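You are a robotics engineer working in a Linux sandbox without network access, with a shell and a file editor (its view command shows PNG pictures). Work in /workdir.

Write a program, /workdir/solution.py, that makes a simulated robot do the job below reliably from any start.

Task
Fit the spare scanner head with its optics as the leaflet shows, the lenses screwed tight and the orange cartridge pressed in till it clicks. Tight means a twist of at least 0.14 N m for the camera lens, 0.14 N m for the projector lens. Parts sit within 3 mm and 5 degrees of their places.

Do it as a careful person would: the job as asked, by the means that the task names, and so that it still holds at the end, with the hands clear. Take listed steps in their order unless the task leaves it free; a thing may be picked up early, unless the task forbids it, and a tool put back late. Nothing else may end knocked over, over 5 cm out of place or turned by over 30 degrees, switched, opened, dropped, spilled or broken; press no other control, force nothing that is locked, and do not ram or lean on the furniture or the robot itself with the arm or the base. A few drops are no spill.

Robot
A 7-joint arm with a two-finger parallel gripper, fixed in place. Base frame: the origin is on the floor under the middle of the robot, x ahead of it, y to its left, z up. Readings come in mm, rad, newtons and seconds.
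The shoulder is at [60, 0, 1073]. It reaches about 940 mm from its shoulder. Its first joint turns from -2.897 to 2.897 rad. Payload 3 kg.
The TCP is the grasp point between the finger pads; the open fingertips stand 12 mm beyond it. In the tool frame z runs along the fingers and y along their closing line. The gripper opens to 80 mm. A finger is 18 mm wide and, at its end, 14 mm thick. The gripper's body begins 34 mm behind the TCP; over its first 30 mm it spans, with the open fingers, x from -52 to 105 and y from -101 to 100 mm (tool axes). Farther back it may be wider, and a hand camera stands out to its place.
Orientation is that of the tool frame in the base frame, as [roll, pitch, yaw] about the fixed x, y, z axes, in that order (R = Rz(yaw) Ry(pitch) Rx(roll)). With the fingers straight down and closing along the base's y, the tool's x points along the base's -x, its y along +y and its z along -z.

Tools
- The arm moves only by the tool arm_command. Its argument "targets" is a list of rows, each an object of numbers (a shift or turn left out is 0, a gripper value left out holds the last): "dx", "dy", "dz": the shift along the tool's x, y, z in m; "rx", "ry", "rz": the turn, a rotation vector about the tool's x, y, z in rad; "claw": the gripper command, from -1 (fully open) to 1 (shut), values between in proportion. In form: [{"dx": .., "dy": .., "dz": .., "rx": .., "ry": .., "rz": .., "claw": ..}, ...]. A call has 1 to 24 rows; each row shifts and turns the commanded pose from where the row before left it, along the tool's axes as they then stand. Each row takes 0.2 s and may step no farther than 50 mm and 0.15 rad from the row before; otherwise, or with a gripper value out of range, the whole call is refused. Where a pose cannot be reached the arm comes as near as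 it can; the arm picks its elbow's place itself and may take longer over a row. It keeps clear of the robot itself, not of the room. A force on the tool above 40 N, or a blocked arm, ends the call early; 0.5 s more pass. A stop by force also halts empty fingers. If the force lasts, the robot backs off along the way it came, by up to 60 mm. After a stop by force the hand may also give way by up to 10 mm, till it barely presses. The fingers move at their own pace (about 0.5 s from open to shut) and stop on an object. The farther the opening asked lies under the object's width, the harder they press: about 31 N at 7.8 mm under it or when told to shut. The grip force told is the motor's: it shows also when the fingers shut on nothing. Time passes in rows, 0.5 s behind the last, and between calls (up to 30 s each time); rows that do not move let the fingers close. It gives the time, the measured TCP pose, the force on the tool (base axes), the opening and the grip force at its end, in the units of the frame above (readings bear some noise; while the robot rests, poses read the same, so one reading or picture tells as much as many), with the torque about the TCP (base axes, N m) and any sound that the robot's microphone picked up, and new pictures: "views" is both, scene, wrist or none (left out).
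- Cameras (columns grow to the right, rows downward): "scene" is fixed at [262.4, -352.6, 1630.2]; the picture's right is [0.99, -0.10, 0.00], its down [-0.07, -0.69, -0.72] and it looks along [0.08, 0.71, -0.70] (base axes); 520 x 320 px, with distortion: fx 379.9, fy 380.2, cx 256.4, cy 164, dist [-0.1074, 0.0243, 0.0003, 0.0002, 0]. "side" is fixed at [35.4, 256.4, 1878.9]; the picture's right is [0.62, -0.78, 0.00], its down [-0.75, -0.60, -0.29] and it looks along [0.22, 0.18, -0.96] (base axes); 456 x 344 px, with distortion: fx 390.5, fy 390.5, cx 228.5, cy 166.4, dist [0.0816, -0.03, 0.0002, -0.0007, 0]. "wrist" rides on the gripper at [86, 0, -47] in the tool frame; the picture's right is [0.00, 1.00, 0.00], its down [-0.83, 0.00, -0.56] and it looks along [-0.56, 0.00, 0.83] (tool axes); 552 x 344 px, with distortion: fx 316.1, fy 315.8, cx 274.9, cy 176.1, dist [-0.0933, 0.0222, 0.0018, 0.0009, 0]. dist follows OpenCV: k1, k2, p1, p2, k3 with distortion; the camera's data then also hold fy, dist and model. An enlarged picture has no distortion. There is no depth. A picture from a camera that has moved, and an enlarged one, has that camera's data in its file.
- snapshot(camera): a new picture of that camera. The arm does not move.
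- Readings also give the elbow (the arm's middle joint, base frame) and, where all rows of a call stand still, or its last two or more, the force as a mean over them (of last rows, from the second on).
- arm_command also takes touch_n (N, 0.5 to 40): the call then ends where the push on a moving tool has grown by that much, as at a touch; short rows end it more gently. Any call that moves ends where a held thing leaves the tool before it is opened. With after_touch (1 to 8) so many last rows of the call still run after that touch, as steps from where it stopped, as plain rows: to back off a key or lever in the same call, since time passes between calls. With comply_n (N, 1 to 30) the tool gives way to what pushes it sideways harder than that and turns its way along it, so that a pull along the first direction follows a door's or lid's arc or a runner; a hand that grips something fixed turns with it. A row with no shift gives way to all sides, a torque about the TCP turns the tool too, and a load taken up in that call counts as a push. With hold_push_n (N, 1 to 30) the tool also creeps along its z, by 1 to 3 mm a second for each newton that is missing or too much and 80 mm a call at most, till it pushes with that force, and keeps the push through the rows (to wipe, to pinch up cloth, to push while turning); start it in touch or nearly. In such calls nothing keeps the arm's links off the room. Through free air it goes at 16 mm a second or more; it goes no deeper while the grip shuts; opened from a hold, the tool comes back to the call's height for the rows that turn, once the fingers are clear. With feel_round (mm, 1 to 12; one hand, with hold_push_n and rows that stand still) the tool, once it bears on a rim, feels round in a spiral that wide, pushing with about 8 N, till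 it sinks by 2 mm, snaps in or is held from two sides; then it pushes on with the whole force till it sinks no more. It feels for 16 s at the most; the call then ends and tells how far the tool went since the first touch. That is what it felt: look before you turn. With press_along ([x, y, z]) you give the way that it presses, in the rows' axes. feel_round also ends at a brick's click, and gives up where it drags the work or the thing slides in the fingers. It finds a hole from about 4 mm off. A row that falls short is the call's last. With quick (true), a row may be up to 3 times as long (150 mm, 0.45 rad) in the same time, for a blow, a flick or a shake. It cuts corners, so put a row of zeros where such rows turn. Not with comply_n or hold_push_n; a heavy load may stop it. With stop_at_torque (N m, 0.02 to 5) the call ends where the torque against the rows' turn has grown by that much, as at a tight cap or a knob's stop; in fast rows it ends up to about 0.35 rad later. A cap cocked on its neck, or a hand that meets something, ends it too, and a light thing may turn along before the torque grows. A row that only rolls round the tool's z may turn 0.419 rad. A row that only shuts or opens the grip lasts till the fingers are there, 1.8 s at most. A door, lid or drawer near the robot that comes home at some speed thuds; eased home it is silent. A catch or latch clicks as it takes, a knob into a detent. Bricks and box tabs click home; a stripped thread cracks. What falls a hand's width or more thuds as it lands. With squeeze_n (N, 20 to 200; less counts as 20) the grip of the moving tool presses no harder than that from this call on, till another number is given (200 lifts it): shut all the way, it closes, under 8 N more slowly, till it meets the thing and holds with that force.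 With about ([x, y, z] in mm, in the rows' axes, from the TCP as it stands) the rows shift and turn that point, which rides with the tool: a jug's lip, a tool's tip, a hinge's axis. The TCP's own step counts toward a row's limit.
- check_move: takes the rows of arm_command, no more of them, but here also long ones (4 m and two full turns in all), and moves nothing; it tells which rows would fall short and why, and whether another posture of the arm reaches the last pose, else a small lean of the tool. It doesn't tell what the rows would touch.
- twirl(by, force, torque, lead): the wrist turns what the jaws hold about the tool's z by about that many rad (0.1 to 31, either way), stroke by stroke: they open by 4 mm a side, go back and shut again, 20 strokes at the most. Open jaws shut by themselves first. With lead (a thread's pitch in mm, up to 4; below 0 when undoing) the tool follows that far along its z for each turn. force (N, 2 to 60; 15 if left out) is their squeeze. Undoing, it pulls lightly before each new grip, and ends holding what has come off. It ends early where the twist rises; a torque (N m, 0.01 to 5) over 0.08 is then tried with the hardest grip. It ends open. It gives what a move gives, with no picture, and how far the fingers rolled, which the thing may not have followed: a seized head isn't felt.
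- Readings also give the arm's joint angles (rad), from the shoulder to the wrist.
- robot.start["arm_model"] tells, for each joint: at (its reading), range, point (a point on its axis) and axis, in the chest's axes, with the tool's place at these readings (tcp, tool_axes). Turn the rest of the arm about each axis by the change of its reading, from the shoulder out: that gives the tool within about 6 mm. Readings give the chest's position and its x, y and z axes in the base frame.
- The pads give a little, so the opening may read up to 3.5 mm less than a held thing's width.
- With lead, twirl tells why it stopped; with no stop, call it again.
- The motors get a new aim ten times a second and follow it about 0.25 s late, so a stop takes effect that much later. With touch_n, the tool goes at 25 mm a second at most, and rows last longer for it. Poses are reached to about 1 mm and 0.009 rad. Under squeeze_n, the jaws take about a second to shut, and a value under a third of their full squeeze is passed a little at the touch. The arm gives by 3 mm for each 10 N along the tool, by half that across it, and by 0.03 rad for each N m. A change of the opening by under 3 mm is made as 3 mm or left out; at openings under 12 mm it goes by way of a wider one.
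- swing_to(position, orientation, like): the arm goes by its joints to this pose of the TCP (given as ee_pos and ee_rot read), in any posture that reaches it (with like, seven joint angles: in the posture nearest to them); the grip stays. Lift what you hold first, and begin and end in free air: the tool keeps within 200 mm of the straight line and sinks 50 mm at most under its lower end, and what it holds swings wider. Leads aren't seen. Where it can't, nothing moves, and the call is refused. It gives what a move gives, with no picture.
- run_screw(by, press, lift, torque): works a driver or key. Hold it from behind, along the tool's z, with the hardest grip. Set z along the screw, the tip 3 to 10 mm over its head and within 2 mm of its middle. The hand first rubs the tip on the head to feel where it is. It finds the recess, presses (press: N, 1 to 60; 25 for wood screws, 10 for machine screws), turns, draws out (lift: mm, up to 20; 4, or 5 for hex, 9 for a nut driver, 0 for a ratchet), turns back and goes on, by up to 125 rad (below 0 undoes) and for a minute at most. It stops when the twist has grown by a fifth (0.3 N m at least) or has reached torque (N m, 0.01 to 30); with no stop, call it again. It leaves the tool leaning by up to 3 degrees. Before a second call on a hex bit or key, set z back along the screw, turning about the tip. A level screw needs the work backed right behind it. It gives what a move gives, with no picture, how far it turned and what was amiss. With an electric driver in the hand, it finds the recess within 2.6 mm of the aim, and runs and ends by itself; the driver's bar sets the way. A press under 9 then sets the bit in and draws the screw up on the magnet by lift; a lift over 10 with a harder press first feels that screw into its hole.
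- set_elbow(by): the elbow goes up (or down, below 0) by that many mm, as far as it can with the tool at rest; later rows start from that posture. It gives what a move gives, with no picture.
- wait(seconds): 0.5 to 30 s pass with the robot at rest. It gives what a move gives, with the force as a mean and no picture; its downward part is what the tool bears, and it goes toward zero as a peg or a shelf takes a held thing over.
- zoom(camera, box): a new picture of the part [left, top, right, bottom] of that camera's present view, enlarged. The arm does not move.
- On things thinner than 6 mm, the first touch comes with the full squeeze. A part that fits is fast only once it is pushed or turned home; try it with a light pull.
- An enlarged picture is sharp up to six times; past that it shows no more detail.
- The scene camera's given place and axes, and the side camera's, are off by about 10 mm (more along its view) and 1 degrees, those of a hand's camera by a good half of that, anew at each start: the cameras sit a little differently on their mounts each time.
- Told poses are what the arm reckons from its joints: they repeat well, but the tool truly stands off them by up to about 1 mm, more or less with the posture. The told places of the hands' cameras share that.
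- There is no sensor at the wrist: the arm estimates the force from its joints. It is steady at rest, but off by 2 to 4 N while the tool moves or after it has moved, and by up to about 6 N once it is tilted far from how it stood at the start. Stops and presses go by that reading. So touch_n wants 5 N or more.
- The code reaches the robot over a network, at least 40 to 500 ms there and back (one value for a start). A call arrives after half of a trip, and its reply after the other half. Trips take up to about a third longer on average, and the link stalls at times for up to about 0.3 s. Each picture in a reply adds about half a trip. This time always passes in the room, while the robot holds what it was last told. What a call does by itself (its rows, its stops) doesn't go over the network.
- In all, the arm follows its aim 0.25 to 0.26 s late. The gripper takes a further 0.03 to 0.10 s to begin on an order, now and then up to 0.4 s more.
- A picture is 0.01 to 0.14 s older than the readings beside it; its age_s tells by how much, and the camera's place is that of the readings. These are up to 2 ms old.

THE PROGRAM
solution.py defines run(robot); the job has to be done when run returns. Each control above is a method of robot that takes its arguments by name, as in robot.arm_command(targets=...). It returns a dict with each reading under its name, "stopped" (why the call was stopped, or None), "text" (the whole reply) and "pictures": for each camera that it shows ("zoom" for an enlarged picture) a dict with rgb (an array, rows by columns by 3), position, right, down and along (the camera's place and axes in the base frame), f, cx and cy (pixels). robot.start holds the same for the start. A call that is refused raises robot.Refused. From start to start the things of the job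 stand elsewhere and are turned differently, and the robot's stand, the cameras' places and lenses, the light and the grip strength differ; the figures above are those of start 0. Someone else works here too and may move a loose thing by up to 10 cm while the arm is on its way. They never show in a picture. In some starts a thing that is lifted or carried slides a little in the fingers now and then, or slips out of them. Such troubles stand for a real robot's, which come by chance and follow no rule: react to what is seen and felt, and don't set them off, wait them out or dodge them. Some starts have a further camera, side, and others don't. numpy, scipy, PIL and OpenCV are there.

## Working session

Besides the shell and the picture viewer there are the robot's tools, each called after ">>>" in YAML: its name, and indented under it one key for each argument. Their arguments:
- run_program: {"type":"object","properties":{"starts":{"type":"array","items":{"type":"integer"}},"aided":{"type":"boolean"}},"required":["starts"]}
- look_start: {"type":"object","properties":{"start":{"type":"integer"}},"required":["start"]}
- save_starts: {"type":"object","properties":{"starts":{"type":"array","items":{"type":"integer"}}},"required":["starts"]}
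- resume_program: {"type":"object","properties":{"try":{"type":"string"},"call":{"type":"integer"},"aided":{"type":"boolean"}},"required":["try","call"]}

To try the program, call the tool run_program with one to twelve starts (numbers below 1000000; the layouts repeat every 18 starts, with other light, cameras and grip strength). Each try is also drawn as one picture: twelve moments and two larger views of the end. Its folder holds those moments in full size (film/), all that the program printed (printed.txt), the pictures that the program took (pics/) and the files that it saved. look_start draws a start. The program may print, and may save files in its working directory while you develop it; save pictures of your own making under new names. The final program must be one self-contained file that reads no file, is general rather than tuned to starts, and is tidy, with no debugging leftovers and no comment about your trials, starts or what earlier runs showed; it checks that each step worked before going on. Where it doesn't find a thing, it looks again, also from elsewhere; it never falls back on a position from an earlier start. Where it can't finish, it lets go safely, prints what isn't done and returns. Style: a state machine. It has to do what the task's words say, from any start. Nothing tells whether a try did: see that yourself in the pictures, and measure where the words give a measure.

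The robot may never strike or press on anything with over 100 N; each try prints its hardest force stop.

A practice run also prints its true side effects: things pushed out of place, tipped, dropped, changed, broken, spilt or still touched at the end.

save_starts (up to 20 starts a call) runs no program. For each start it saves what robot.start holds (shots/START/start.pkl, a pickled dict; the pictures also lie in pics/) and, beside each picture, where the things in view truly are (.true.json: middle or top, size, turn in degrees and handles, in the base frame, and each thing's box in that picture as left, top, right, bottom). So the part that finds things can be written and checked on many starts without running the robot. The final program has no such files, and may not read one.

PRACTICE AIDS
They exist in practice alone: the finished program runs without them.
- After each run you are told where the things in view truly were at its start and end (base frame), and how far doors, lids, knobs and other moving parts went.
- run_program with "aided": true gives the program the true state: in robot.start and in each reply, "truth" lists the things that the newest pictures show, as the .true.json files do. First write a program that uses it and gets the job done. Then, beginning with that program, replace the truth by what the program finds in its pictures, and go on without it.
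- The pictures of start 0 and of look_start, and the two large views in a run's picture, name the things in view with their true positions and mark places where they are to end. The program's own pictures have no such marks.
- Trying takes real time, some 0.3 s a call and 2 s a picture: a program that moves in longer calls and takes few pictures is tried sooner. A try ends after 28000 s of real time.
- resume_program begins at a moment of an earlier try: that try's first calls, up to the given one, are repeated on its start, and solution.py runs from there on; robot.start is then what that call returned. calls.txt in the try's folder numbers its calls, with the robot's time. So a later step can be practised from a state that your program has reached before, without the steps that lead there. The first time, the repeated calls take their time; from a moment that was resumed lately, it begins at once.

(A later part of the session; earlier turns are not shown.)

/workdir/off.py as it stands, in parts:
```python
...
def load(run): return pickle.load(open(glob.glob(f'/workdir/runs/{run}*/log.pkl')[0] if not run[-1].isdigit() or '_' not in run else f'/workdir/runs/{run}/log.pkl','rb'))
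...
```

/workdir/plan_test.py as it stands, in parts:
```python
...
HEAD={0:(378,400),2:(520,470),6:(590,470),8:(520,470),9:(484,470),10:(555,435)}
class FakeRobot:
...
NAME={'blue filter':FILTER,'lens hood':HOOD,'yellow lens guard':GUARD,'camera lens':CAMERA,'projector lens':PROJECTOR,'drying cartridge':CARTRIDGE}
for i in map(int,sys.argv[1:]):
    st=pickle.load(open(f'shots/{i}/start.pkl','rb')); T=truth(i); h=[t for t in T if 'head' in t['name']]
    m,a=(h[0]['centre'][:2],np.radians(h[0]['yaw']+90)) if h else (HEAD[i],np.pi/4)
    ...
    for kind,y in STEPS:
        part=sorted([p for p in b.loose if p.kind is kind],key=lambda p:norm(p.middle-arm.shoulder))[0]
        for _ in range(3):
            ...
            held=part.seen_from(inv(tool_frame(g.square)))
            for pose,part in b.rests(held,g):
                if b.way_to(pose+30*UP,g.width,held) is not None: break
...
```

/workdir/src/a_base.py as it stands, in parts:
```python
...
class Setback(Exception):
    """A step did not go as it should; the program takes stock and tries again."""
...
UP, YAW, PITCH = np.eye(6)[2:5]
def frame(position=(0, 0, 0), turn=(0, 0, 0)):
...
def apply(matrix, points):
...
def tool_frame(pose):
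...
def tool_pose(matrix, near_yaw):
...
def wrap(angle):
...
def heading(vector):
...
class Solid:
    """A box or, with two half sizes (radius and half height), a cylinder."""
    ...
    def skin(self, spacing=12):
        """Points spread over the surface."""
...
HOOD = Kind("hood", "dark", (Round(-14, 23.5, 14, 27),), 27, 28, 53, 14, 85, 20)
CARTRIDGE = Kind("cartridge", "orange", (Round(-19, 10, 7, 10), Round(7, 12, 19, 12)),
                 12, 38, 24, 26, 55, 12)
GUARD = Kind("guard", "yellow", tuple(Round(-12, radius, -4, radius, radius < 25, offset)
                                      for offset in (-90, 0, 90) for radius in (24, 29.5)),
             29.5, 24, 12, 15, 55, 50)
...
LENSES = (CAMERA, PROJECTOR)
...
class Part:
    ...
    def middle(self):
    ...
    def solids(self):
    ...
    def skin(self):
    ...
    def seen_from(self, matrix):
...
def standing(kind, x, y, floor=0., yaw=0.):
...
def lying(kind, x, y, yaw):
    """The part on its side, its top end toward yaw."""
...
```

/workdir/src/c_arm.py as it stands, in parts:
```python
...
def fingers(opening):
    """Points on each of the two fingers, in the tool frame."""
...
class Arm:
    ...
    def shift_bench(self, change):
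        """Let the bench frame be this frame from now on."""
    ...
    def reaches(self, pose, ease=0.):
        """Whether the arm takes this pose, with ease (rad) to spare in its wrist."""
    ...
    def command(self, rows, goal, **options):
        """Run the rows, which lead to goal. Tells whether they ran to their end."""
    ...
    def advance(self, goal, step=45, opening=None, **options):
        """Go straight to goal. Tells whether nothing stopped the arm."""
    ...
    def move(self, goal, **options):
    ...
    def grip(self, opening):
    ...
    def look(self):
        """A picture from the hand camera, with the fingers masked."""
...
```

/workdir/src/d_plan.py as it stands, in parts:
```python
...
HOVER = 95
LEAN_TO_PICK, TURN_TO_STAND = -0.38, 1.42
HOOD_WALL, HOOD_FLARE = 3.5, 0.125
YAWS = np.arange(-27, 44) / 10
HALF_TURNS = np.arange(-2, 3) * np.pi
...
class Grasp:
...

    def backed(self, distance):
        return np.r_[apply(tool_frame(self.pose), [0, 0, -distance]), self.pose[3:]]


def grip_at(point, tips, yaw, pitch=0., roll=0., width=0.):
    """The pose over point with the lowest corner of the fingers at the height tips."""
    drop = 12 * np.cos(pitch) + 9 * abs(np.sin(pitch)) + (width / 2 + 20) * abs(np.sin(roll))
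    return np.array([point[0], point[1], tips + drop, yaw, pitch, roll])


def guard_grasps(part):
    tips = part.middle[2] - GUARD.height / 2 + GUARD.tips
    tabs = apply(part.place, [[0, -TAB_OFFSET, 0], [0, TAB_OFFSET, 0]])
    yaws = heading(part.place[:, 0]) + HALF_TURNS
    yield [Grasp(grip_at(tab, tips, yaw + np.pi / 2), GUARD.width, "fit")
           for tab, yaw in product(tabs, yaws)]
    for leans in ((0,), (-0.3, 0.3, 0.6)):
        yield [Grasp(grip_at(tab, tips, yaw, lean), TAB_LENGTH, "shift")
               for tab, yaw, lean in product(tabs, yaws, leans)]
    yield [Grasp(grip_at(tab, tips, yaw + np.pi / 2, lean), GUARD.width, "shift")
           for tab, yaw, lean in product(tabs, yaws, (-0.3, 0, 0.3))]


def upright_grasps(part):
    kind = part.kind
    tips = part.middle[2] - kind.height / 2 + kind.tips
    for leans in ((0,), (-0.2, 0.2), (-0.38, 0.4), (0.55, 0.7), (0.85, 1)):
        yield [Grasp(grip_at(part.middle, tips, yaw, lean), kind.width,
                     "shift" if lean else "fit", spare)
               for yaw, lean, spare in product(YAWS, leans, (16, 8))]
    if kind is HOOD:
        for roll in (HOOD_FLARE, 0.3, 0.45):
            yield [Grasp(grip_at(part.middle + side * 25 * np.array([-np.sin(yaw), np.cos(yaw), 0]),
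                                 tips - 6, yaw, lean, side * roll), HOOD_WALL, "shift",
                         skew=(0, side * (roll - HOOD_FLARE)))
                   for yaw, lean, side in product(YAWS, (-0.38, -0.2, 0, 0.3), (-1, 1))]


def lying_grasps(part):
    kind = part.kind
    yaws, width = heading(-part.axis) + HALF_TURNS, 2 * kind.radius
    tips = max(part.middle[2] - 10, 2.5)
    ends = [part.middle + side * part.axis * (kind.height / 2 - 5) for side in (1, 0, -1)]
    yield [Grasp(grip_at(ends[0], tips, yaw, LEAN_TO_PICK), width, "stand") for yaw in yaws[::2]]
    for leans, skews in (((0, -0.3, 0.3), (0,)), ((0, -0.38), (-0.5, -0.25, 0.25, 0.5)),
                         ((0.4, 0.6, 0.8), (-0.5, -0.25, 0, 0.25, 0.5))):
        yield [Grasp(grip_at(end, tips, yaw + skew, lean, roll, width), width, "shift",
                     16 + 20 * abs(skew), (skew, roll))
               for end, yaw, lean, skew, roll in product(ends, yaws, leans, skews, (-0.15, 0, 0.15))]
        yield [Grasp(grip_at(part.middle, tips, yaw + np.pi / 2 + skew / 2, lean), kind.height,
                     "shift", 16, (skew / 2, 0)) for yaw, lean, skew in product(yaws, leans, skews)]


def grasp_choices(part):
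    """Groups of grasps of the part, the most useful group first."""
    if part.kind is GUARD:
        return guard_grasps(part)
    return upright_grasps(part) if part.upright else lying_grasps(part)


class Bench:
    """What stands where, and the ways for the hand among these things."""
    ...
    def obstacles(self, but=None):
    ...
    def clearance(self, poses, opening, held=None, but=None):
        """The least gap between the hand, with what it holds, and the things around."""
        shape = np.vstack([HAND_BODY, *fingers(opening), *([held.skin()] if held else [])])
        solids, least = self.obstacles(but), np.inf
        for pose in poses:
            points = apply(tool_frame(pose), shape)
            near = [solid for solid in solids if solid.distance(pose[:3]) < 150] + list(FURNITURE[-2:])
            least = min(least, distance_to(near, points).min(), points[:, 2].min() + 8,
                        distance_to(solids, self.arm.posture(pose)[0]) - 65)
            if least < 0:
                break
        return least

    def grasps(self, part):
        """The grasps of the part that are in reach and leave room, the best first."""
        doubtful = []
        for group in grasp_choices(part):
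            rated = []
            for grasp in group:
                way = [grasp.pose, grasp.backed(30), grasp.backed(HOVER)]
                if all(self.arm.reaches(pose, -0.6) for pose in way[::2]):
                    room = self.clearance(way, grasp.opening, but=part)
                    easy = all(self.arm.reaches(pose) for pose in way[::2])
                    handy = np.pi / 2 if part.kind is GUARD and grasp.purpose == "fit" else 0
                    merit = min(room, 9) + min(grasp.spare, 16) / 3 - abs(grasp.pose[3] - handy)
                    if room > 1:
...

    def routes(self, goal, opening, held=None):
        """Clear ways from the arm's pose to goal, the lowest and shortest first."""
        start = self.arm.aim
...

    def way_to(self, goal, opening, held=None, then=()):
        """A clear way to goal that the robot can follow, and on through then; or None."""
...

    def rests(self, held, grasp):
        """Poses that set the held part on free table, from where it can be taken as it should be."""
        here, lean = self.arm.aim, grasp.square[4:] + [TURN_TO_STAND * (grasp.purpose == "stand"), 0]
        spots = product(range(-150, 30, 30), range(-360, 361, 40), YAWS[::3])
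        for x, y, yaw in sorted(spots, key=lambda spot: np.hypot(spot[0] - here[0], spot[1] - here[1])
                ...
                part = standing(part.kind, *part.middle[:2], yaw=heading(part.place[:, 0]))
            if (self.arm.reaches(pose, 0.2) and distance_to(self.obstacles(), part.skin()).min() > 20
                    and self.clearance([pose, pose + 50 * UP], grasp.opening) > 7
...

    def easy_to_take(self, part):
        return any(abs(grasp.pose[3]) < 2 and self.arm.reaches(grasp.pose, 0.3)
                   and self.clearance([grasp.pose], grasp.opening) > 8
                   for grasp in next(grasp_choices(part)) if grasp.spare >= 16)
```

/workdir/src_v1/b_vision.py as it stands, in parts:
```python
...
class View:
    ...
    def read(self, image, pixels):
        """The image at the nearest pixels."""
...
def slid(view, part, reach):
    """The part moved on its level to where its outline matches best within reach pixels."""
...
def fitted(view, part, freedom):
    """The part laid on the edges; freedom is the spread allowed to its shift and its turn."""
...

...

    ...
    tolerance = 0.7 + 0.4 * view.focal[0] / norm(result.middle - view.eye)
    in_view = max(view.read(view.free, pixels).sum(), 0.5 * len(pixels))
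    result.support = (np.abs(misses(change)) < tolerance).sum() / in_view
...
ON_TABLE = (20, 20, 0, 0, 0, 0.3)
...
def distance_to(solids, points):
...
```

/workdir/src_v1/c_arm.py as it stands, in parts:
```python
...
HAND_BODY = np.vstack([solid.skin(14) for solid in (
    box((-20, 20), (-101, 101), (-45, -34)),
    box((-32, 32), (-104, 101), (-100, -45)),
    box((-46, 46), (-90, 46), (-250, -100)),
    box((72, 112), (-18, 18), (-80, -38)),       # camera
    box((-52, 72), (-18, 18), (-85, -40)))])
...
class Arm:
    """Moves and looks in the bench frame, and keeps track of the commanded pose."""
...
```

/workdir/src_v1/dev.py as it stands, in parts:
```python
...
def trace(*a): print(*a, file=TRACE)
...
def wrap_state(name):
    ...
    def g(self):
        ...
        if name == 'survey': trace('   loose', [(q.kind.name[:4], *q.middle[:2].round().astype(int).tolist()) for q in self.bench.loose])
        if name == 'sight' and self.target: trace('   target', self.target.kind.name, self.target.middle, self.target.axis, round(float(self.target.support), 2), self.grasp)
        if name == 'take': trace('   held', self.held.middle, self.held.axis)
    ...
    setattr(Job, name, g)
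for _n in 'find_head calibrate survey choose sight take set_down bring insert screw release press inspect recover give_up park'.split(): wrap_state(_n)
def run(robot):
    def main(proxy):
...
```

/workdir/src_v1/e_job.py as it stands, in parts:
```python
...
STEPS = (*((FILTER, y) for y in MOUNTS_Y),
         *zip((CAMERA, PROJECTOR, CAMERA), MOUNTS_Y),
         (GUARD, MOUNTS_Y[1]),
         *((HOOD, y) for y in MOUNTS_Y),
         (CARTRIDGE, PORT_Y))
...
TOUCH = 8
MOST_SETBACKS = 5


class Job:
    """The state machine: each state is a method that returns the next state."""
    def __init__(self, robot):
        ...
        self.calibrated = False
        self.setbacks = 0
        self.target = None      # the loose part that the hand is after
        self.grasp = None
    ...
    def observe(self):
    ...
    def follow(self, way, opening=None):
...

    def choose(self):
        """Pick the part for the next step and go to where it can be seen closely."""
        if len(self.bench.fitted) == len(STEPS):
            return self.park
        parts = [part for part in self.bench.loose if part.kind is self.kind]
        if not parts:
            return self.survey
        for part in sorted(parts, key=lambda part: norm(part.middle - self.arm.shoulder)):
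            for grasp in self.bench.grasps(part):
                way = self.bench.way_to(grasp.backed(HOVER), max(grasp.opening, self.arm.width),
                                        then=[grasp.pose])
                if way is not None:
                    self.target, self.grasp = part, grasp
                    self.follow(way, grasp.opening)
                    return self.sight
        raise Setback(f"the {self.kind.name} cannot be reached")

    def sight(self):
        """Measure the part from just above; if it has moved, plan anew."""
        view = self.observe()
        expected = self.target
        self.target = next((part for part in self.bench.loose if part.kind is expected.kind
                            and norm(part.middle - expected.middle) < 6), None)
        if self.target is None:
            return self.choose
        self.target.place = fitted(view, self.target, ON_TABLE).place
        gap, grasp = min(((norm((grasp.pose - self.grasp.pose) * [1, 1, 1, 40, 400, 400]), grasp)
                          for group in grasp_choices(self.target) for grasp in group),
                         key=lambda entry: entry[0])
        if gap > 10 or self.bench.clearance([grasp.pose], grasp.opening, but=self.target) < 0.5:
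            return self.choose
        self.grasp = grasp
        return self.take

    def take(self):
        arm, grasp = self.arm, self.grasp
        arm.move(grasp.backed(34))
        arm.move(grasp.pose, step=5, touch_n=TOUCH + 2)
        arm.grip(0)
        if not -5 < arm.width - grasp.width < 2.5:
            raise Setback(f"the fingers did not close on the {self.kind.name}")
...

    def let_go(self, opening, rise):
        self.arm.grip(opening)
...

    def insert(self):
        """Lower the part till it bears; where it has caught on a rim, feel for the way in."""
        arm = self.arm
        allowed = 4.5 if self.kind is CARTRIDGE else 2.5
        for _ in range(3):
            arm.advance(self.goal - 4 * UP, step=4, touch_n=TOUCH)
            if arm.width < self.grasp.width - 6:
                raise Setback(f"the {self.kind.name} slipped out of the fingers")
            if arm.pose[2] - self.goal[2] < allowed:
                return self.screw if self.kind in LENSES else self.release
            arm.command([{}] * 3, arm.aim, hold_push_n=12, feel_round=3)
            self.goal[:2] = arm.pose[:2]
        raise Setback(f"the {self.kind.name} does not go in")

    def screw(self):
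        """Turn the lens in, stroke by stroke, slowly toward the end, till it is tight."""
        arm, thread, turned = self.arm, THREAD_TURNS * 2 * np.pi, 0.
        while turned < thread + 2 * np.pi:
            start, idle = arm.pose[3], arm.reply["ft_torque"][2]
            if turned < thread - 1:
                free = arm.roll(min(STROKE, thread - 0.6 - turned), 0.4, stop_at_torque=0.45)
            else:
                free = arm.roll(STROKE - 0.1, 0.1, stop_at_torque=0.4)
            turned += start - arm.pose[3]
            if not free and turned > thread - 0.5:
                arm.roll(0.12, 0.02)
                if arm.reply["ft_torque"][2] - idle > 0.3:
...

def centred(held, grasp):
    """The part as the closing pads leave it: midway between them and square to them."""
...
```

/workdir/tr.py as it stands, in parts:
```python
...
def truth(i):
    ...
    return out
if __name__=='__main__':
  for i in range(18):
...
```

View /workdir/v/a.png

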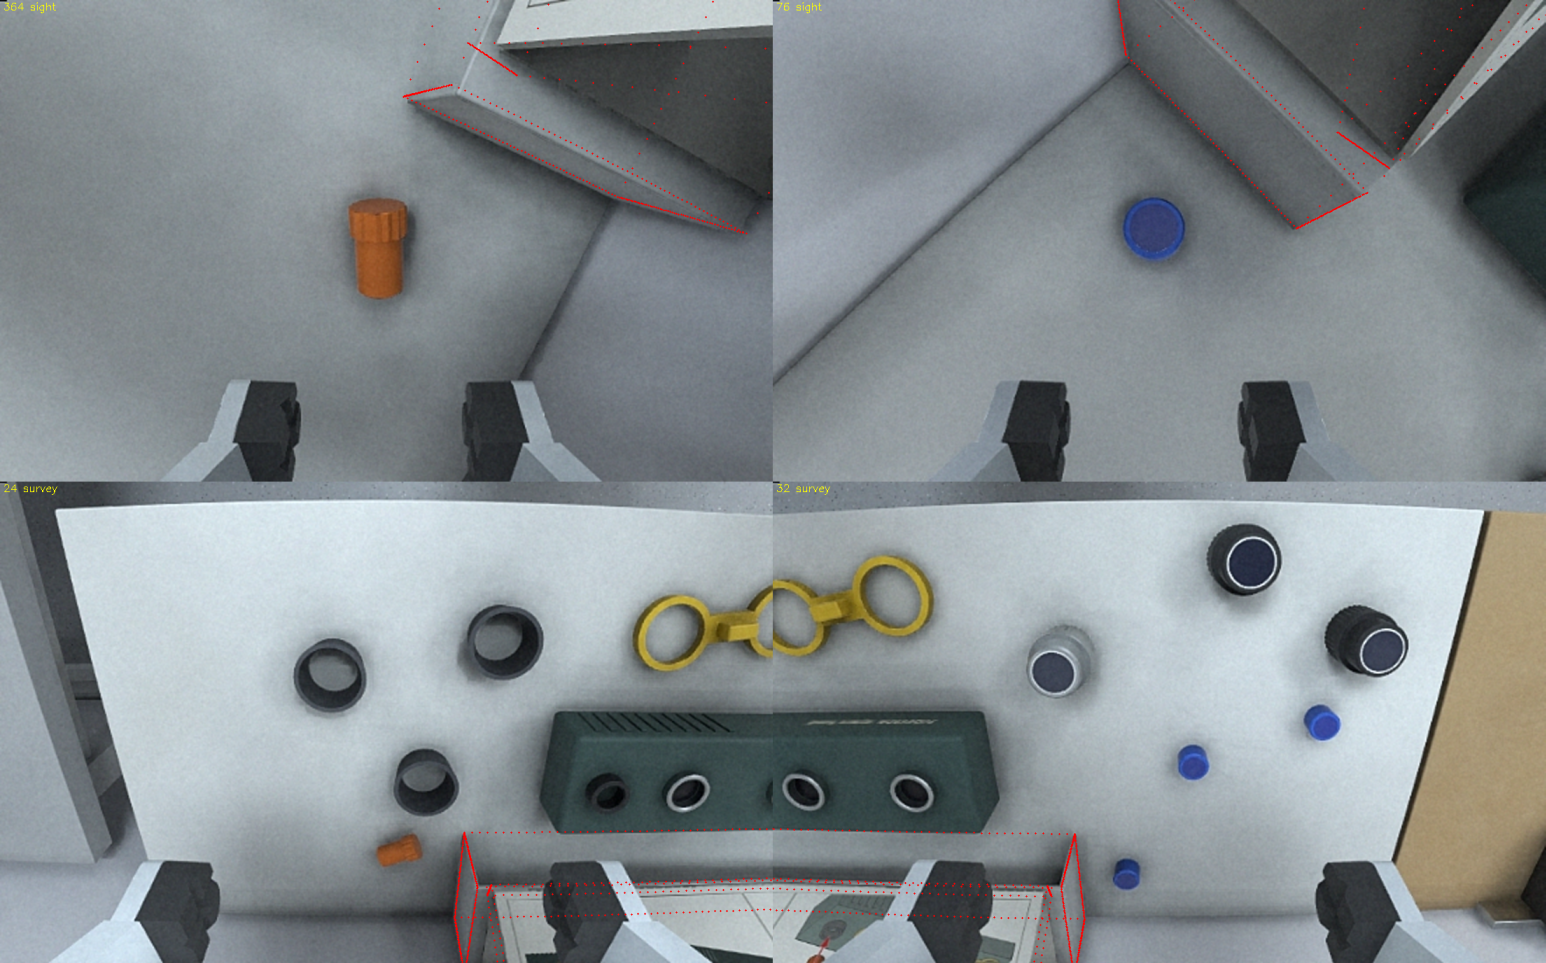

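```bash
cd /workdir && python3 - <<'E'
p='/workdir/src/d_plan.py'; s=open(p).read()
s=s.replace('''            least = min(least, distance_to(near, points).min(), points[:, 2].min() + 8,
''','''            least = min(least, distance_to(near, points).min(), 3 * points[:, 2].min() + 2,
''')
open(p,'w').write(s)
E
cat > t6.py <<'E'
src=open('/workdir/plan_test.py').read()
exec(src[:src.index('for i in map')])
def setup(i):
    st=pickle.load(open(f'shots/{i}/start.pkl','rb')); T=truth(i); h=[t for t in T if 'head' in t['name']]
    m,a=(h[0]['centre'][:2],np.radians(h[0]['yaw']+90)) if h else (HEAD[i],np.pi/4)
    arm=Arm(FakeRobot(st)); arm.shift_bench(frame((*m,740),(0,0,a))); b=Bench(arm); parts=[]
    for t in T:
        if t['name'] in NAME:
            k=NAME[t['name']]; c=apply(inv(arm.bench),t['centre']); y=np.radians(t['yaw'])-a
            parts.append(lying(k,c[0],c[1],y+np.pi) if k is CARTRIDGE else standing(k,c[0],c[1],yaw=y-np.pi/2))
    return arm,b,parts
if __name__=='__main__':
  rng=np.random.default_rng(0)
  for i,xy in [((16,(103,-245)),(11,(134,262))),((17,(154,297)),(6,(124,-264)))][int(sys.argv[1])]:
    arm,b,parts=setup(i); part=min(parts,key=lambda p:norm(p.middle[:2]-xy)); k=part.kind; res=[]
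    print(i,k.name,part.middle,part.axis,'shoulder',arm.shoulder)
    for _ in range(25000):
        yaw=rng.uniform(-2.9,4); p=rng.uniform(-.45,1.05); r=rng.choice([0,rng.uniform(-.3,.3)]); short=rng.choice([0,4,8]); sp=rng.choice([8,16]); info=''
        back=np.array([np.cos(yaw),np.sin(yaw),0])*np.sign(p)*short
        if k is CARTRIDGE:
            sk=wrap(2*(yaw-heading(part.axis)))/2; 
            if abs(sk)<.55: w=24; e=rng.choice([-14,0,14]); pt=part.middle+part.axis*e; sp+=20*abs(sk); info=f'sk{sk:.2f} e{e}'
            elif abs(sk)>1.25: w=38; pt=part.middle; info=f'len {sk:.2f}'; sp+=20*(1.57-abs(sk))
            else: continue
            pose=grip_at(pt+back,3,yaw,p,r,w)
        elif k is HOOD:
            side=rng.choice([-1,1]); r=side*rng.uniform(0,.6); w=3.5; pose=grip_at(part.middle+side*25*np.array([-np.sin(yaw),np.cos(yaw),0]),8,yaw,p,r)
        else:
            w=k.width; tips=k.tips if not r else k.tips-6; pose=grip_at(part.middle+back,tips,yaw,p,r,w); 
        g=Grasp(pose,w,'shift',sp); way=[g.pose,g.backed(30),g.backed(95)]
        c=b.clearance(way,g.opening)
        if c>0 and arm.reaches(way[0],-.6) and arm.reaches(way[2],-.6): res.append((c,f'room {c:.1f} {pose[3:]} short {short} spare {sp:.0f} {info} easy {arm.reaches(way[0])}'))
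    res.sort(reverse=True); print(len(res),*[r[1] for r in res[:7]],sep='\n  ')
E
(python3 t6.py 0 > /tmp/a.txt & python3 t6.py 1 > /tmp/b.txt; wait); cat /tmp/a.txt /tmp/b.txt
```

```text
16 cartridge [ 102.53 -245.37   11.  ] [ 0.99 -0.1   0.08] shoulder [-507.84   77.64  333.1 ]
114
  room 9.2 [-1.75  0.95 -0.17] short 8 spare 17 len 1.50 easy True
  room 8.7 [ 1.5 -0.4  0.3] short 8 spare 17 len -1.54 easy True
  room 7.0 [ 1.45 -0.38  0.25] short 8 spare 16 len 1.55 easy True
  room 6.8 [-1.52  0.94 -0.28] short 4 spare 19 len -1.42 easy True
  room 6.8 [ 1.27 -0.44  0.17] short 8 spare 20 len 1.37 easy True
  room 6.2 [-1.81  0.91 -0.27] short 8 spare 11 len 1.44 easy True
  room 6.1 [ 1.15 -0.44  0.  ] short 8 spare 14 len 1.25 easy True
11 camera lens [133.64 262.34  25.  ] [ 0. -0.  1.] shoulder [-607.19  -57.35  333.  ]
393
  room 9.5 [2.23 0.85 0.13] short 8 spare 8  easy True
  room 8.3 [2.29 1.03 0.  ] short 8 spare 8  easy True
  room 8.1 [ 2.46  1.02 -0.18] short 8 spare 8  easy True
  room 8.1 [2.32 0.72 0.15] short 8 spare 8  easy True
  room 8.1 [2.37 0.6  0.08] short 8 spare 8  easy True
  room 8.0 [2.31 0.95 0.  ] short 8 spare 8  easy True
  room 7.8 [2.33 0.87 0.  ] short 8 spare 8  easy True
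17 filter [154. 297.   9.] [ 0. -0.  1.] shoulder [-539.9  -65.   333.1]
97
  room 8.3 [ 2.74  0.99 -0.23] short 8 spare 8  easy True
  room 7.3 [2.53 0.91 0.  ] short 8 spare 16  easy True
  room 7.2 [2.53 0.92 0.  ] short 8 spare 8  easy True
  room 7.1 [2.56 0.92 0.  ] short 8 spare 16  easy True
  room 6.9 [ 2.71  0.91 -0.22] short 8 spare 16  easy True
  room 6.6 [2.5  1.01 0.  ] short 8 spare 16  easy True
  room 6.6 [2.44 0.88 0.1 ] short 8 spare 8  easy True
6 hood [ 123.74 -263.75   14.  ] [ 0. -0.  1.] shoulder [-707.04   42.5   332.9 ]
84
  room 12.1 [-1.24 -0.15 -0.57] short 8 spare 8  easy True
  room 11.6 [-1.26 -0.09 -0.58] short 4 spare 8  easy True
  room 10.9 [-1.2  -0.12 -0.58] short 4 spare 8  easy True
  room 10.9 [-1.3  -0.06 -0.58] short 4 spare 8  easy True
  room 10.3 [1.82 0.02 0.58] short 4 spare 8  easy True
  room 10.0 [-1.26 -0.16 -0.55] short 0 spare 16  easy True
  room 9.8 [1.82 0.14 0.58] short 4 spare 16  easy True
```

```bash
cd /workdir && python3 - <<'E'
p='/workdir/src/d_plan.py'; s=open(p).read()
a=s.index('def grip_at'); b=s.index('def guard_grasps')
s=s[:a]+'''def grip_at(point, tips, yaw, pitch=0., roll=0., width=0., short=0.):
    """The pose over point with the fingers' lowest corner at the height tips.

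    A leaning hand may stay short of the point and hold the part with the ends of its pads.
    """
    drop = 12 * np.cos(pitch) + 9 * abs(np.sin(pitch)) + (width / 2 + 20) * abs(np.sin(roll))
    back = np.sign(pitch) * short * np.array([np.cos(yaw), np.sin(yaw)])
    return np.array([*(point[:2] + back), tips + drop, yaw, pitch, roll])


'''+s[b:]
a=s.index('def upright_grasps'); b=s.index('def grasp_choices')
s=s[:a]+'''def upright_grasps(part):
    kind = part.kind
    tips = part.middle[2] - kind.height / 2 + kind.tips

    def around(leans, short=0):
        return [Grasp(grip_at(part.middle, tips - short / 2, yaw, lean, short=short), kind.width,
                      "shift" if lean else "fit", spare)
                for yaw, lean, spare in product(YAWS, leans, (16, 8))]

    yield from map(around, ((0,), (-0.2, 0.2), (-0.38, 0.4), (0.55, 0.7)))
    for roll in (HOOD_FLARE, 0.3, 0.45, 0.53) * (kind is HOOD):
        yield [Grasp(grip_at(part.middle + side * 25 * np.array([-np.sin(yaw), np.cos(yaw), 0]),
                             tips - 7, yaw, lean, side * roll), HOOD_WALL, "shift",
                     skew=(0, side * (roll - HOOD_FLARE)))
               for yaw, lean, side in product(YAWS, (-0.38, -0.25, -0.12, 0, 0.3), (-1, 1))]
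    yield around((0.7, 0.8, 0.9), 8)


def lying_grasps(part):
    kind = part.kind
    yaws, width = heading(-part.axis) + HALF_TURNS, 2 * kind.radius
    tips = max(part.middle[2] - 10, 2.5)
    ends = [part.middle + side * part.axis * (kind.height / 2 - 5) for side in (1, 0, -1)]
    yield [Grasp(grip_at(ends[0], tips, yaw, LEAN_TO_PICK), width, "stand") for yaw in yaws[::2]]
    for leans, skew, roll, short in (((0, -0.3, 0.3), 0, 0.15, 0), ((0, -0.38, 0.4), 0.5, 0.15, 0),
                                     ((-0.4, 0.6, 0.8, 0.92), 0.5, 0.25, 8)):
        turns = list(product(yaws, leans, np.unique(np.linspace(-skew, skew, 5)), (0, -roll, roll)))
        across = [Grasp(grip_at(end, tips, yaw + skew, lean, roll, width), width, "shift",
                        16 + 20 * abs(skew), (skew, roll))
                  for end, (yaw, lean, skew, roll) in product(ends, turns)]
        yield across + [Grasp(grip_at(part.middle, tips, yaw + (np.pi + skew) / 2, lean, roll,
                                      kind.height, short), kind.height, "shift", 16, (skew / 2, roll))
                        for yaw, lean, skew, roll in turns]


'''+s[b:]
a=s.index('    def grasps(self'); b=s.index('    def routes')
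s=s[:a]+'''    def room_for(self, grasp, part, ease):
        """The clearance on the way into the grasp; none if the arm lacks that ease there."""
        way = [grasp.pose, grasp.backed(30), grasp.backed(HOVER)]
        if all(self.arm.reaches(pose, ease) for pose in way[::2]):
            return self.clearance(way, grasp.opening, but=part)
        return 0

    def grasps(self, part):
        """The grasps of the part that are in reach and leave room, the best first."""
        def best(rated, count):
            return [grasp for _, grasp in sorted(rated, key=lambda entry: -entry[0])[:count]]

        doubtful = []
        for group in grasp_choices(part):
            good = []
            for grasp in group:
                room = self.room_for(grasp, part, -0.6)
                handy = np.pi / 2 * (part.kind is GUARD and grasp.purpose == "fit")
                merit = (min(room, 9) + min(grasp.spare, 16) / 3 - abs(grasp.pose[3] - handy)
                         - 6 * norm(grasp.skew))
                if room >= 4 and self.room_for(grasp, part, 0):
                    good.append((merit, grasp))
                elif room > 1:
                    doubtful.append((merit, grasp))
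            yield from best(good, 4)
        yield from best(doubtful, 30)

'''+s[b:]
a=s.index('    def easy_to_take')
s=s[:a]+'''    def easy_to_take(self, part):
        return any(abs(grasp.pose[3]) < 2 and grasp.spare >= 16 and self.room_for(grasp, part, 0.3) > 7
                   for grasp in next(grasp_choices(part)))
'''
open(p,'w').write(s)
E
(python3 plan_test.py 0 1 2 3 4 5 6 7 8 > /tmp/a.txt & python3 plan_test.py 9 10 11 12 13 14 15 16 17 > /tmp/b.txt; wait); cat /tmp/a.txt /tmp/b.txt | grep -v '^   s$' | grep -E '^[0-9]|room [0-7] |NONE|NO REST|HARD|cart' | paste -sd' ' | sed 's/ \([0-9]*\)  *\([0-9a-z]\)/\n\1 \2/g' | paste -sd' ' | fold -w 2000
```

```text
0  cart[-110. -283.] shift [0.28 0.  0.  ] w24+16 room 9  -> [ -90. -280.] -1.2 1 filt[ 29. 211.] shift [-1.  -0.2  0. ] w25+16 room 5  -> [  0. 360.] -0.9  hood[ 127. -276.] shift [-2.4  0.7  0. ] w53+16 room 7  -> [  0. -280.] -2.4  cart[-138. -151.] shift [-0.79  0.  0.  ] w24+16 room 9  -> [-150. -200.] -1.2 2 hood[  28. -201.] shift [-2.1  0.4  0. ] w53+16 room 5  -> [  0. -240.] -2.1 3 cart[  97. -285.] shift [ 0.44 -0.3  -0.15] w38+16 room 10  -> [  0. -360.] 0.9 4 cart[ -75. -214.] shift [-0.26 -0.3  0.  ] w24+16 room 9  -> [  0. -360.] -1.5 5 hood[ 115. -265.] shift [ 1.2  -0.38  0.12] w4+16 room 7  -> [  0. -240.] 1.2 6 hood[ 124. -264.] shift [ 1.2  -0.38  0.53] w4+16 room 3  -> [ -60. -240.] 1.2 7 filt[ 82. 264.] shift [-0.7 -0.2  0. ] w25+16 room 6  -> [  0. 360.] -0.6  cart[-172.  22.] shift [-0.  0.  0.] w38+16 room 9  -> [-150. -200.] 3.0 8 cart[-167. -325.] shift [-0.31  0.  0.  ] w24+16 room 9  -> [-150. -360.] -0.6 9 10  hood[ 110. -282.] shift [-2.6  0.4  0. ] w53+16 room 6  -> [  0. -280.] -2.7 11 came[134. 262.] shift [2.3 0.9 0. ] w38+16 room 6  -> [  0. 280.] 2.4 12 13  guar[-124.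  -57.] fit [1.85 0.  0.  ] w12+16 room 6 hood[ 126. -287.] shift [ 0.7  -0.38  0.  ] w53+16 room 5  -> [  0. -280.] 0.6 14 filt[ 60. 245.] fit [-1.5  0.  0. ] w25+16 room 5 cart[-84. -36.] shift [-0.52 -0.3  -0.15] w38+16 room 9  -> [ -60. -280.] 0.3 15 cart[ 115. -307.] shift [ 0.37 -0.38 -0.15] w38+16 room 7  -> [  0. -320.] 0.6 16 cart[ 103. -245.] shift [-1.68  0.92 -0.25] w38+16 room 9  -> [ -60. -360.] 0.9 17 filt[154. 297.] NONE  guar[-143.  -13.] fit [1.54 0.  0.  ] w12+16 room 6 cart[ -89. -253.] shift [0.24 0.  0.  ] w24+16 room 9  -> [ -90. -240.] 1.2
```

```bash
cd /workdir && cat > t7.py <<'E'
from t6 import *
arm,b,parts=setup(17); part=min(parts,key=lambda p:norm(p.middle[:2]-(154,297)))
for tips,short in ((10,8),(8,8),(6,8),(8,6),(10,5),(8,7)):
  for lean in (0.8,0.9,0.96):
    r=max((round(b.room_for(Grasp(grip_at(part.middle,tips,yaw,lean,roll,0,short=short),25,'shift',8),part,0),1),round(yaw,2),roll) for yaw in np.arange(2.3,2.9,.05) for roll in (0,))
    print(tips,short,lean,*r,end=' | ')
  print()
E
python3 t7.py
```

```text
10 8 0.8 3.3 2.55 0 | 10 8 0.9 6.9 2.55 0 | 10 8 0.96 9.0 2.55 0 | 
8 8 0.8 3.3 2.55 0 | 8 8 0.9 6.9 2.55 0 | 8 8 0.96 9.0 2.55 0 | 
6 8 0.8 3.3 2.55 0 | 6 8 0.9 6.9 2.55 0 | 6 8 0.96 3.8 2.6 0 | 
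8 6 0.8 1.6 2.55 0 | 8 6 0.9 4.9 2.55 0 | 8 6 0.96 7.0 2.55 0 | 
10 5 0.8 0.7 2.55 0 | 10 5 0.9 4.0 2.55 0 | 10 5 0.96 6.1 2.55 0 | 
8 7 0.8 2.4 2.55 0 | 8 7 0.9 5.9 2.55 0 | 8 7 0.96 8.0 2.55 0 | 
```

```bash
cd /workdir && cat > t7.py <<'E'
from t6 import *
arm,b,parts=setup(17); part=min(parts,key=lambda p:norm(p.middle[:2]-(154,297))); b.loose=parts
print([(p.kind.name[:4],p.middle[:2].round()) for p in parts if p.middle[1]>150])
arm.aim=np.array([0,25,200,0,0,0.])
for g in list(b.grasps(part))[:5]: print(g, b.room_for(g,part,0), b.way_to(g.backed(95),g.opening))
g=Grasp(grip_at(part.middle,6,2.55,.9,short=8),25,'shift',8)
for d in (0,30,60,95): 
    pts=apply(tool_frame(g.backed(d)),np.vstack([HAND_BODY,*fingers(33)])); print(d,[(p.kind.name[:4],round(distance_to(p.solids(),pts).min())) for p in parts if p.middle[1]>150])
E
python3 t7.py
```

```text
[('filt', array([-138.,  226.])), ('filt', array([154., 297.])), ('filt', array([-21., 260.])), ('came', array([111., 396.])), ('proj', array([-44., 372.])), ('came', array([-134.,  452.]))]
0 [('filt', 155), ('filt', 4), ('filt', 53), ('came', -8), ('proj', 49), ('came', 117)]
30 [('filt', 150), ('filt', 20), ('filt', 53), ('came', -2), ('proj', 49), ('came', 117)]
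60 [('filt', 149), ('filt', 48), ('filt', 54), ('came', 10), ('proj', 45), ('came', 117)]
95 [('filt', 149), ('filt', 83), ('filt', 69), ('came', 17), ('proj', 43), ('came', 117)]
```

```bash
cd /workdir && python3 - <<'E'
p='/workdir/src/d_plan.py'; s=open(p).read()
s=s.replace('''    def backed(self, distance):
        return np.r_[apply(tool_frame(self.pose), [0, 0, -distance]), self.pose[3:]]
''','''    def backed(self, distance):
        return np.r_[apply(tool_frame(self.pose), [0, 0, -distance]), self.pose[3:]]

    def hold(self, part, tool):
        """The part in the frame of the tool that has closed on it, midway between the pads."""
        miss = apply(inv(tool), self.pose[:3]) * [1, 0, 1]
        return part.seen_from(frame(miss) @ inv(tool_frame(self.square)))
''')
s=s.replace('''    def around(leans, short=0):
        return [Grasp(grip_at(part.middle, tips - short / 2, yaw, lean, short=short), kind.width,
                      "shift" if lean else "fit", spare)
                for yaw, lean, spare in product(YAWS, leans, (16, 8))]
''','''    def around(leans, short=0):
        return [Grasp(grip_at(part.middle, tips - short / 2, yaw, lean, short=short), kind.width,
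                      "shift" if lean else "fit", spare)
                for yaw, lean, spare in product(YAWS, leans, (16, 8))]
''')
s=s.replace("    yield around((0.7, 0.8, 0.9), 8)\n","    yield around((0.7, 0.82, 0.92), 8)\n")
s=s.replace("YAWS = np.arange(-27, 44) / 10","YAWS = np.arange(-34, 55) * 0.08")
s=s.replace("range(-360, 361, 40), YAWS[::3])","range(-400, 401, 40), YAWS[2::4])")
s=s.replace('''    def routes(self''','''    def blockers(self, part):
        """The loose parts that stand in the way of the best grasps that the part would have alone."""
        alone = Bench(self.arm)
        alone.fitted = self.fitted
        for _, grasp in zip(range(8), alone.grasps(part)):
            hand = np.vstack([apply(tool_frame(grasp.backed(distance)),
                                    np.vstack([HAND_BODY, *fingers(grasp.opening)]))
                              for distance in (0, 30, HOVER)])
            yield from [other for other in self.loose if other is not part
                        and distance_to(other.solids(), hand).min() < 4]

    def routes(self''')
s=s.replace('''    def rests(self, held, grasp):
        """Poses that set the held part on free table, from where it can be taken as it should be."""''','''    def rests(self, held, grasp, shunned):
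        """Poses that set the held part on free table, away from the shunned solids and easy to take."""''')
s=s.replace("distance_to(self.obstacles(), part.skin()).min() > 20","distance_to(self.obstacles() + shunned, part.skin()).min() > 20")
open(p,'w').write(s)

p='/workdir/src/b_vision.py'; s=open(p).read()
s=s.replace("in_view = max(view.read(view.free, pixels).sum(), 0.5 * len(pixels))","in_view = max(view.read(view.free, pixels).sum(), min(0.5 * len(pixels), 45), 1)")
open(p,'w').write(s)

p='/workdir/src/e_job.py'; s=open(p).read()
a=s.index('    def choose(self)'); b=s.index('    def let_go')
s=s[:a]+'''    def choose(self):
        """Pick the part for the next step, or one that stands in its way, and go over it."""
        if len(self.bench.fitted) == len(STEPS):
            return self.park
        parts = sorted((part for part in self.bench.loose if part.kind is self.kind),
                       key=lambda part: norm(part.middle - self.arm.shoulder))
        if not parts:
            return self.survey
        self.approaches += 1
        if self.approaches > MOST_APPROACHES:
            raise Setback(f"the {self.kind.name} does not come to hand")
        if any(self.approach(part) for part in parts):
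            return self.sight
        self.shunned.append(Solid(frame(parts[0].middle), (160, 100)))
        if any(self.approach(other) for other in dict.fromkeys(self.bench.blockers(parts[0]))):
            return self.sight
        raise Setback(f"the {self.kind.name} cannot be reached")

    def approach(self, part):
        """Go over the part with the fingers open, if there is a way to take it."""
        for grasp in self.bench.grasps(part):
            way = self.bench.way_to(grasp.backed(HOVER), max(grasp.opening, self.arm.width),
                                    then=[grasp.pose])
            if way is not None:
                self.target, self.grasp = part, grasp
                self.follow(way, grasp.opening)
                return True
        return False

    def track(self, view):
        """Let the grasp follow the target as the view shows it. Tells whether it is still there."""
        part = fitted(view, slid(view, self.target, 8), ON_TABLE)
        self.seen = part
        if part.support < 0.6 or norm(part.middle - self.target.middle) > 8:
            return False
        motion = part.place @ inv(self.target.place)
        if part.upright and part.kind is not GUARD:
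            motion = frame(part.middle - self.target.middle)
        self.grasp.pose = tool_pose(motion @ tool_frame(self.grasp.pose), self.grasp.pose[3])
        self.target.place = part.place
        return True

    def sight(self):
        """Measure the part from above and again from close by; if it has moved, plan anew."""
        arm, bench = self.arm, self.bench
        view = self.observe()
        bench.loose = [part for part in bench.loose if part.kind is not self.target.kind
                       or norm(part.middle - self.target.middle) > 8]
        if not self.track(view):
            return self.choose
        if bench.clearance([self.grasp.pose, self.grasp.backed(30)], self.grasp.opening) < 0.5:
            bench.loose.append(self.target)
            return self.choose
        arm.move(self.grasp.backed(CLOSE))
        if self.track(arm.look()):
            return self.take
        arm.move(self.grasp.backed(HOVER))
        self.observe()
        return self.choose

    def take(self):
        arm, grasp = self.arm, self.grasp
        arm.move(grasp.pose, step=5, touch_n=TOUCH + 2)
        arm.grip(0)
        if not max(grasp.width - 5, 0.8) < arm.width < grasp.width + 2.5 + 30 * norm(grasp.skew):
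            raise Setback(f"the fingers did not close on the {self.target.kind.name}")
        self.held = grasp.hold(self.target, arm.tool)
        arm.look()
        arm.move(arm.aim + 40 * UP if grasp.purpose == "fit" else grasp.backed(25) + 20 * UP, step=20)
        return self.bring if grasp.purpose == "fit" and self.held.kind is self.kind else self.set_down

    def set_down(self):
        """Put the held part where, and the way round that, it is easy to take."""
        arm = self.arm
        for _, (pose, part) in zip(range(12), self.bench.rests(self.held, self.grasp, self.shunned)):
            way = self.bench.way_to(pose + 30 * UP, arm.width, self.held, then=[pose])
            if way is not None:
                self.follow(way)
                arm.look()
                arm.advance(pose - 4 * UP, step=4, touch_n=TOUCH)
                self.let_go(self.grasp.opening, 50)
                self.bench.loose.append(part)
                self.shunned.append(Solid(frame(part.middle), (5, 100)))
                return self.choose
        raise Setback(f"there is no free place for the {self.held.kind.name}")

'''+s[b:]
s=s.replace("MOST_SETBACKS = 5\n","CLOSE = 36\nGUARD_LEAN = 0.08\nMOST_SETBACKS, MOST_APPROACHES = 5, 14\n")
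s=s.replace("        self.setbacks = 0\n        self.target","        self.setbacks = self.approaches = 0\n        self.shunned = []       # where nothing is to be set down during this step\n        self.goal = None        # the tool pose that seats the held part\n        self.target")
s=s.replace("        self.setbacks = 0\n        return self.choose","        self.setbacks, self.approaches, self.shunned = 0, 0, []\n        return self.choose")
a=s.index('    def insert(self)'); b=s.index('    def screw(self)')
s=s[:a]+'''    def insert(self):
        """Lower the part till it bears; where it has caught on a rim, feel for the way in."""
        arm = self.arm
        allowed = 4.5 if self.kind is CARTRIDGE else 2.5
        if self.kind is GUARD and arm.advance(self.goal + 21 * UP, step=4, touch_n=TOUCH):
            return self.lean_in
        for _ in range(3):
            arm.advance(self.goal - 4 * UP, step=4, touch_n=TOUCH)
            if arm.width < self.grasp.width - 6:
                raise Setback(f"the {self.kind.name} slipped out of the fingers")
            if arm.pose[2] - self.goal[2] < allowed:
                return self.screw if self.kind in LENSES else self.release
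            arm.command([{}] * 3, arm.aim, hold_push_n=12, feel_round=3)
            self.goal[:2] = arm.pose[:2]
        raise Setback(f"the {self.kind.name} does not go in")

    def lean_in(self):
        """Lower the guard the last bit with the hand leaning away from the leaflet."""
        pivot = frame((0, 0, GUARD.seat + 4))
        leaning = pivot @ frame(turn=(0, -GUARD_LEAN, 0)) @ inv(pivot) @ tool_frame(self.goal)
        self.goal = tool_pose(leaning, self.goal[3]) + GUARD.radius * GUARD_LEAN * UP
        self.arm.advance(self.goal + 10 * UP, step=4, touch_n=TOUCH)
        self.arm.advance(self.goal - 4 * UP, step=4, touch_n=TOUCH)
        return self.release

'''+s[b:]
a=s.index('def centred'); b=s.index('def run(robot)')
s=s[:a]+s[b:]
open(p,'w').write(s)
p='/workdir/src/dev.py'; s=open(p).read()
s=s.replace("'find_head calibrate survey choose sight take set_down bring insert screw release press inspect recover give_up park'.split()","[k for k, f in vars(Job).items() if callable(f) and f.__code__.co_argcount == 1 and k not in ('run', 'observe')]")
s=s.replace("def run(robot):","""_track = Job.track
def track(self, view):
    old = self.target.middle.copy(); r = _track(self, view); trace('   track', r, round(float(self.seen.support), 2), self.seen.middle - old); return r
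Job.track = track
def run(robot):""")
s=s.replace("round(float(self.target.support), 2), self.grasp)","self.grasp.purpose, self.grasp.pose, self.grasp.width, self.grasp.spare)")
open(p,'w').write(s)
p='/workdir/plan_test.py'; s=open(p).read()
s=s.replace("b.rests(held,g)","b.rests(held,g,[])")
open(p,'w').write(s)
E
./build.sh; grep -n "wrap_state(_n)" src/dev.py
```

```text
1293 solution.py
60:for _n in [k for k, f in vars(Job).items() if callable(f) and f.__code__.co_argcount == 1 and k not in ('run', 'observe')]: wrap_state(_n)
```

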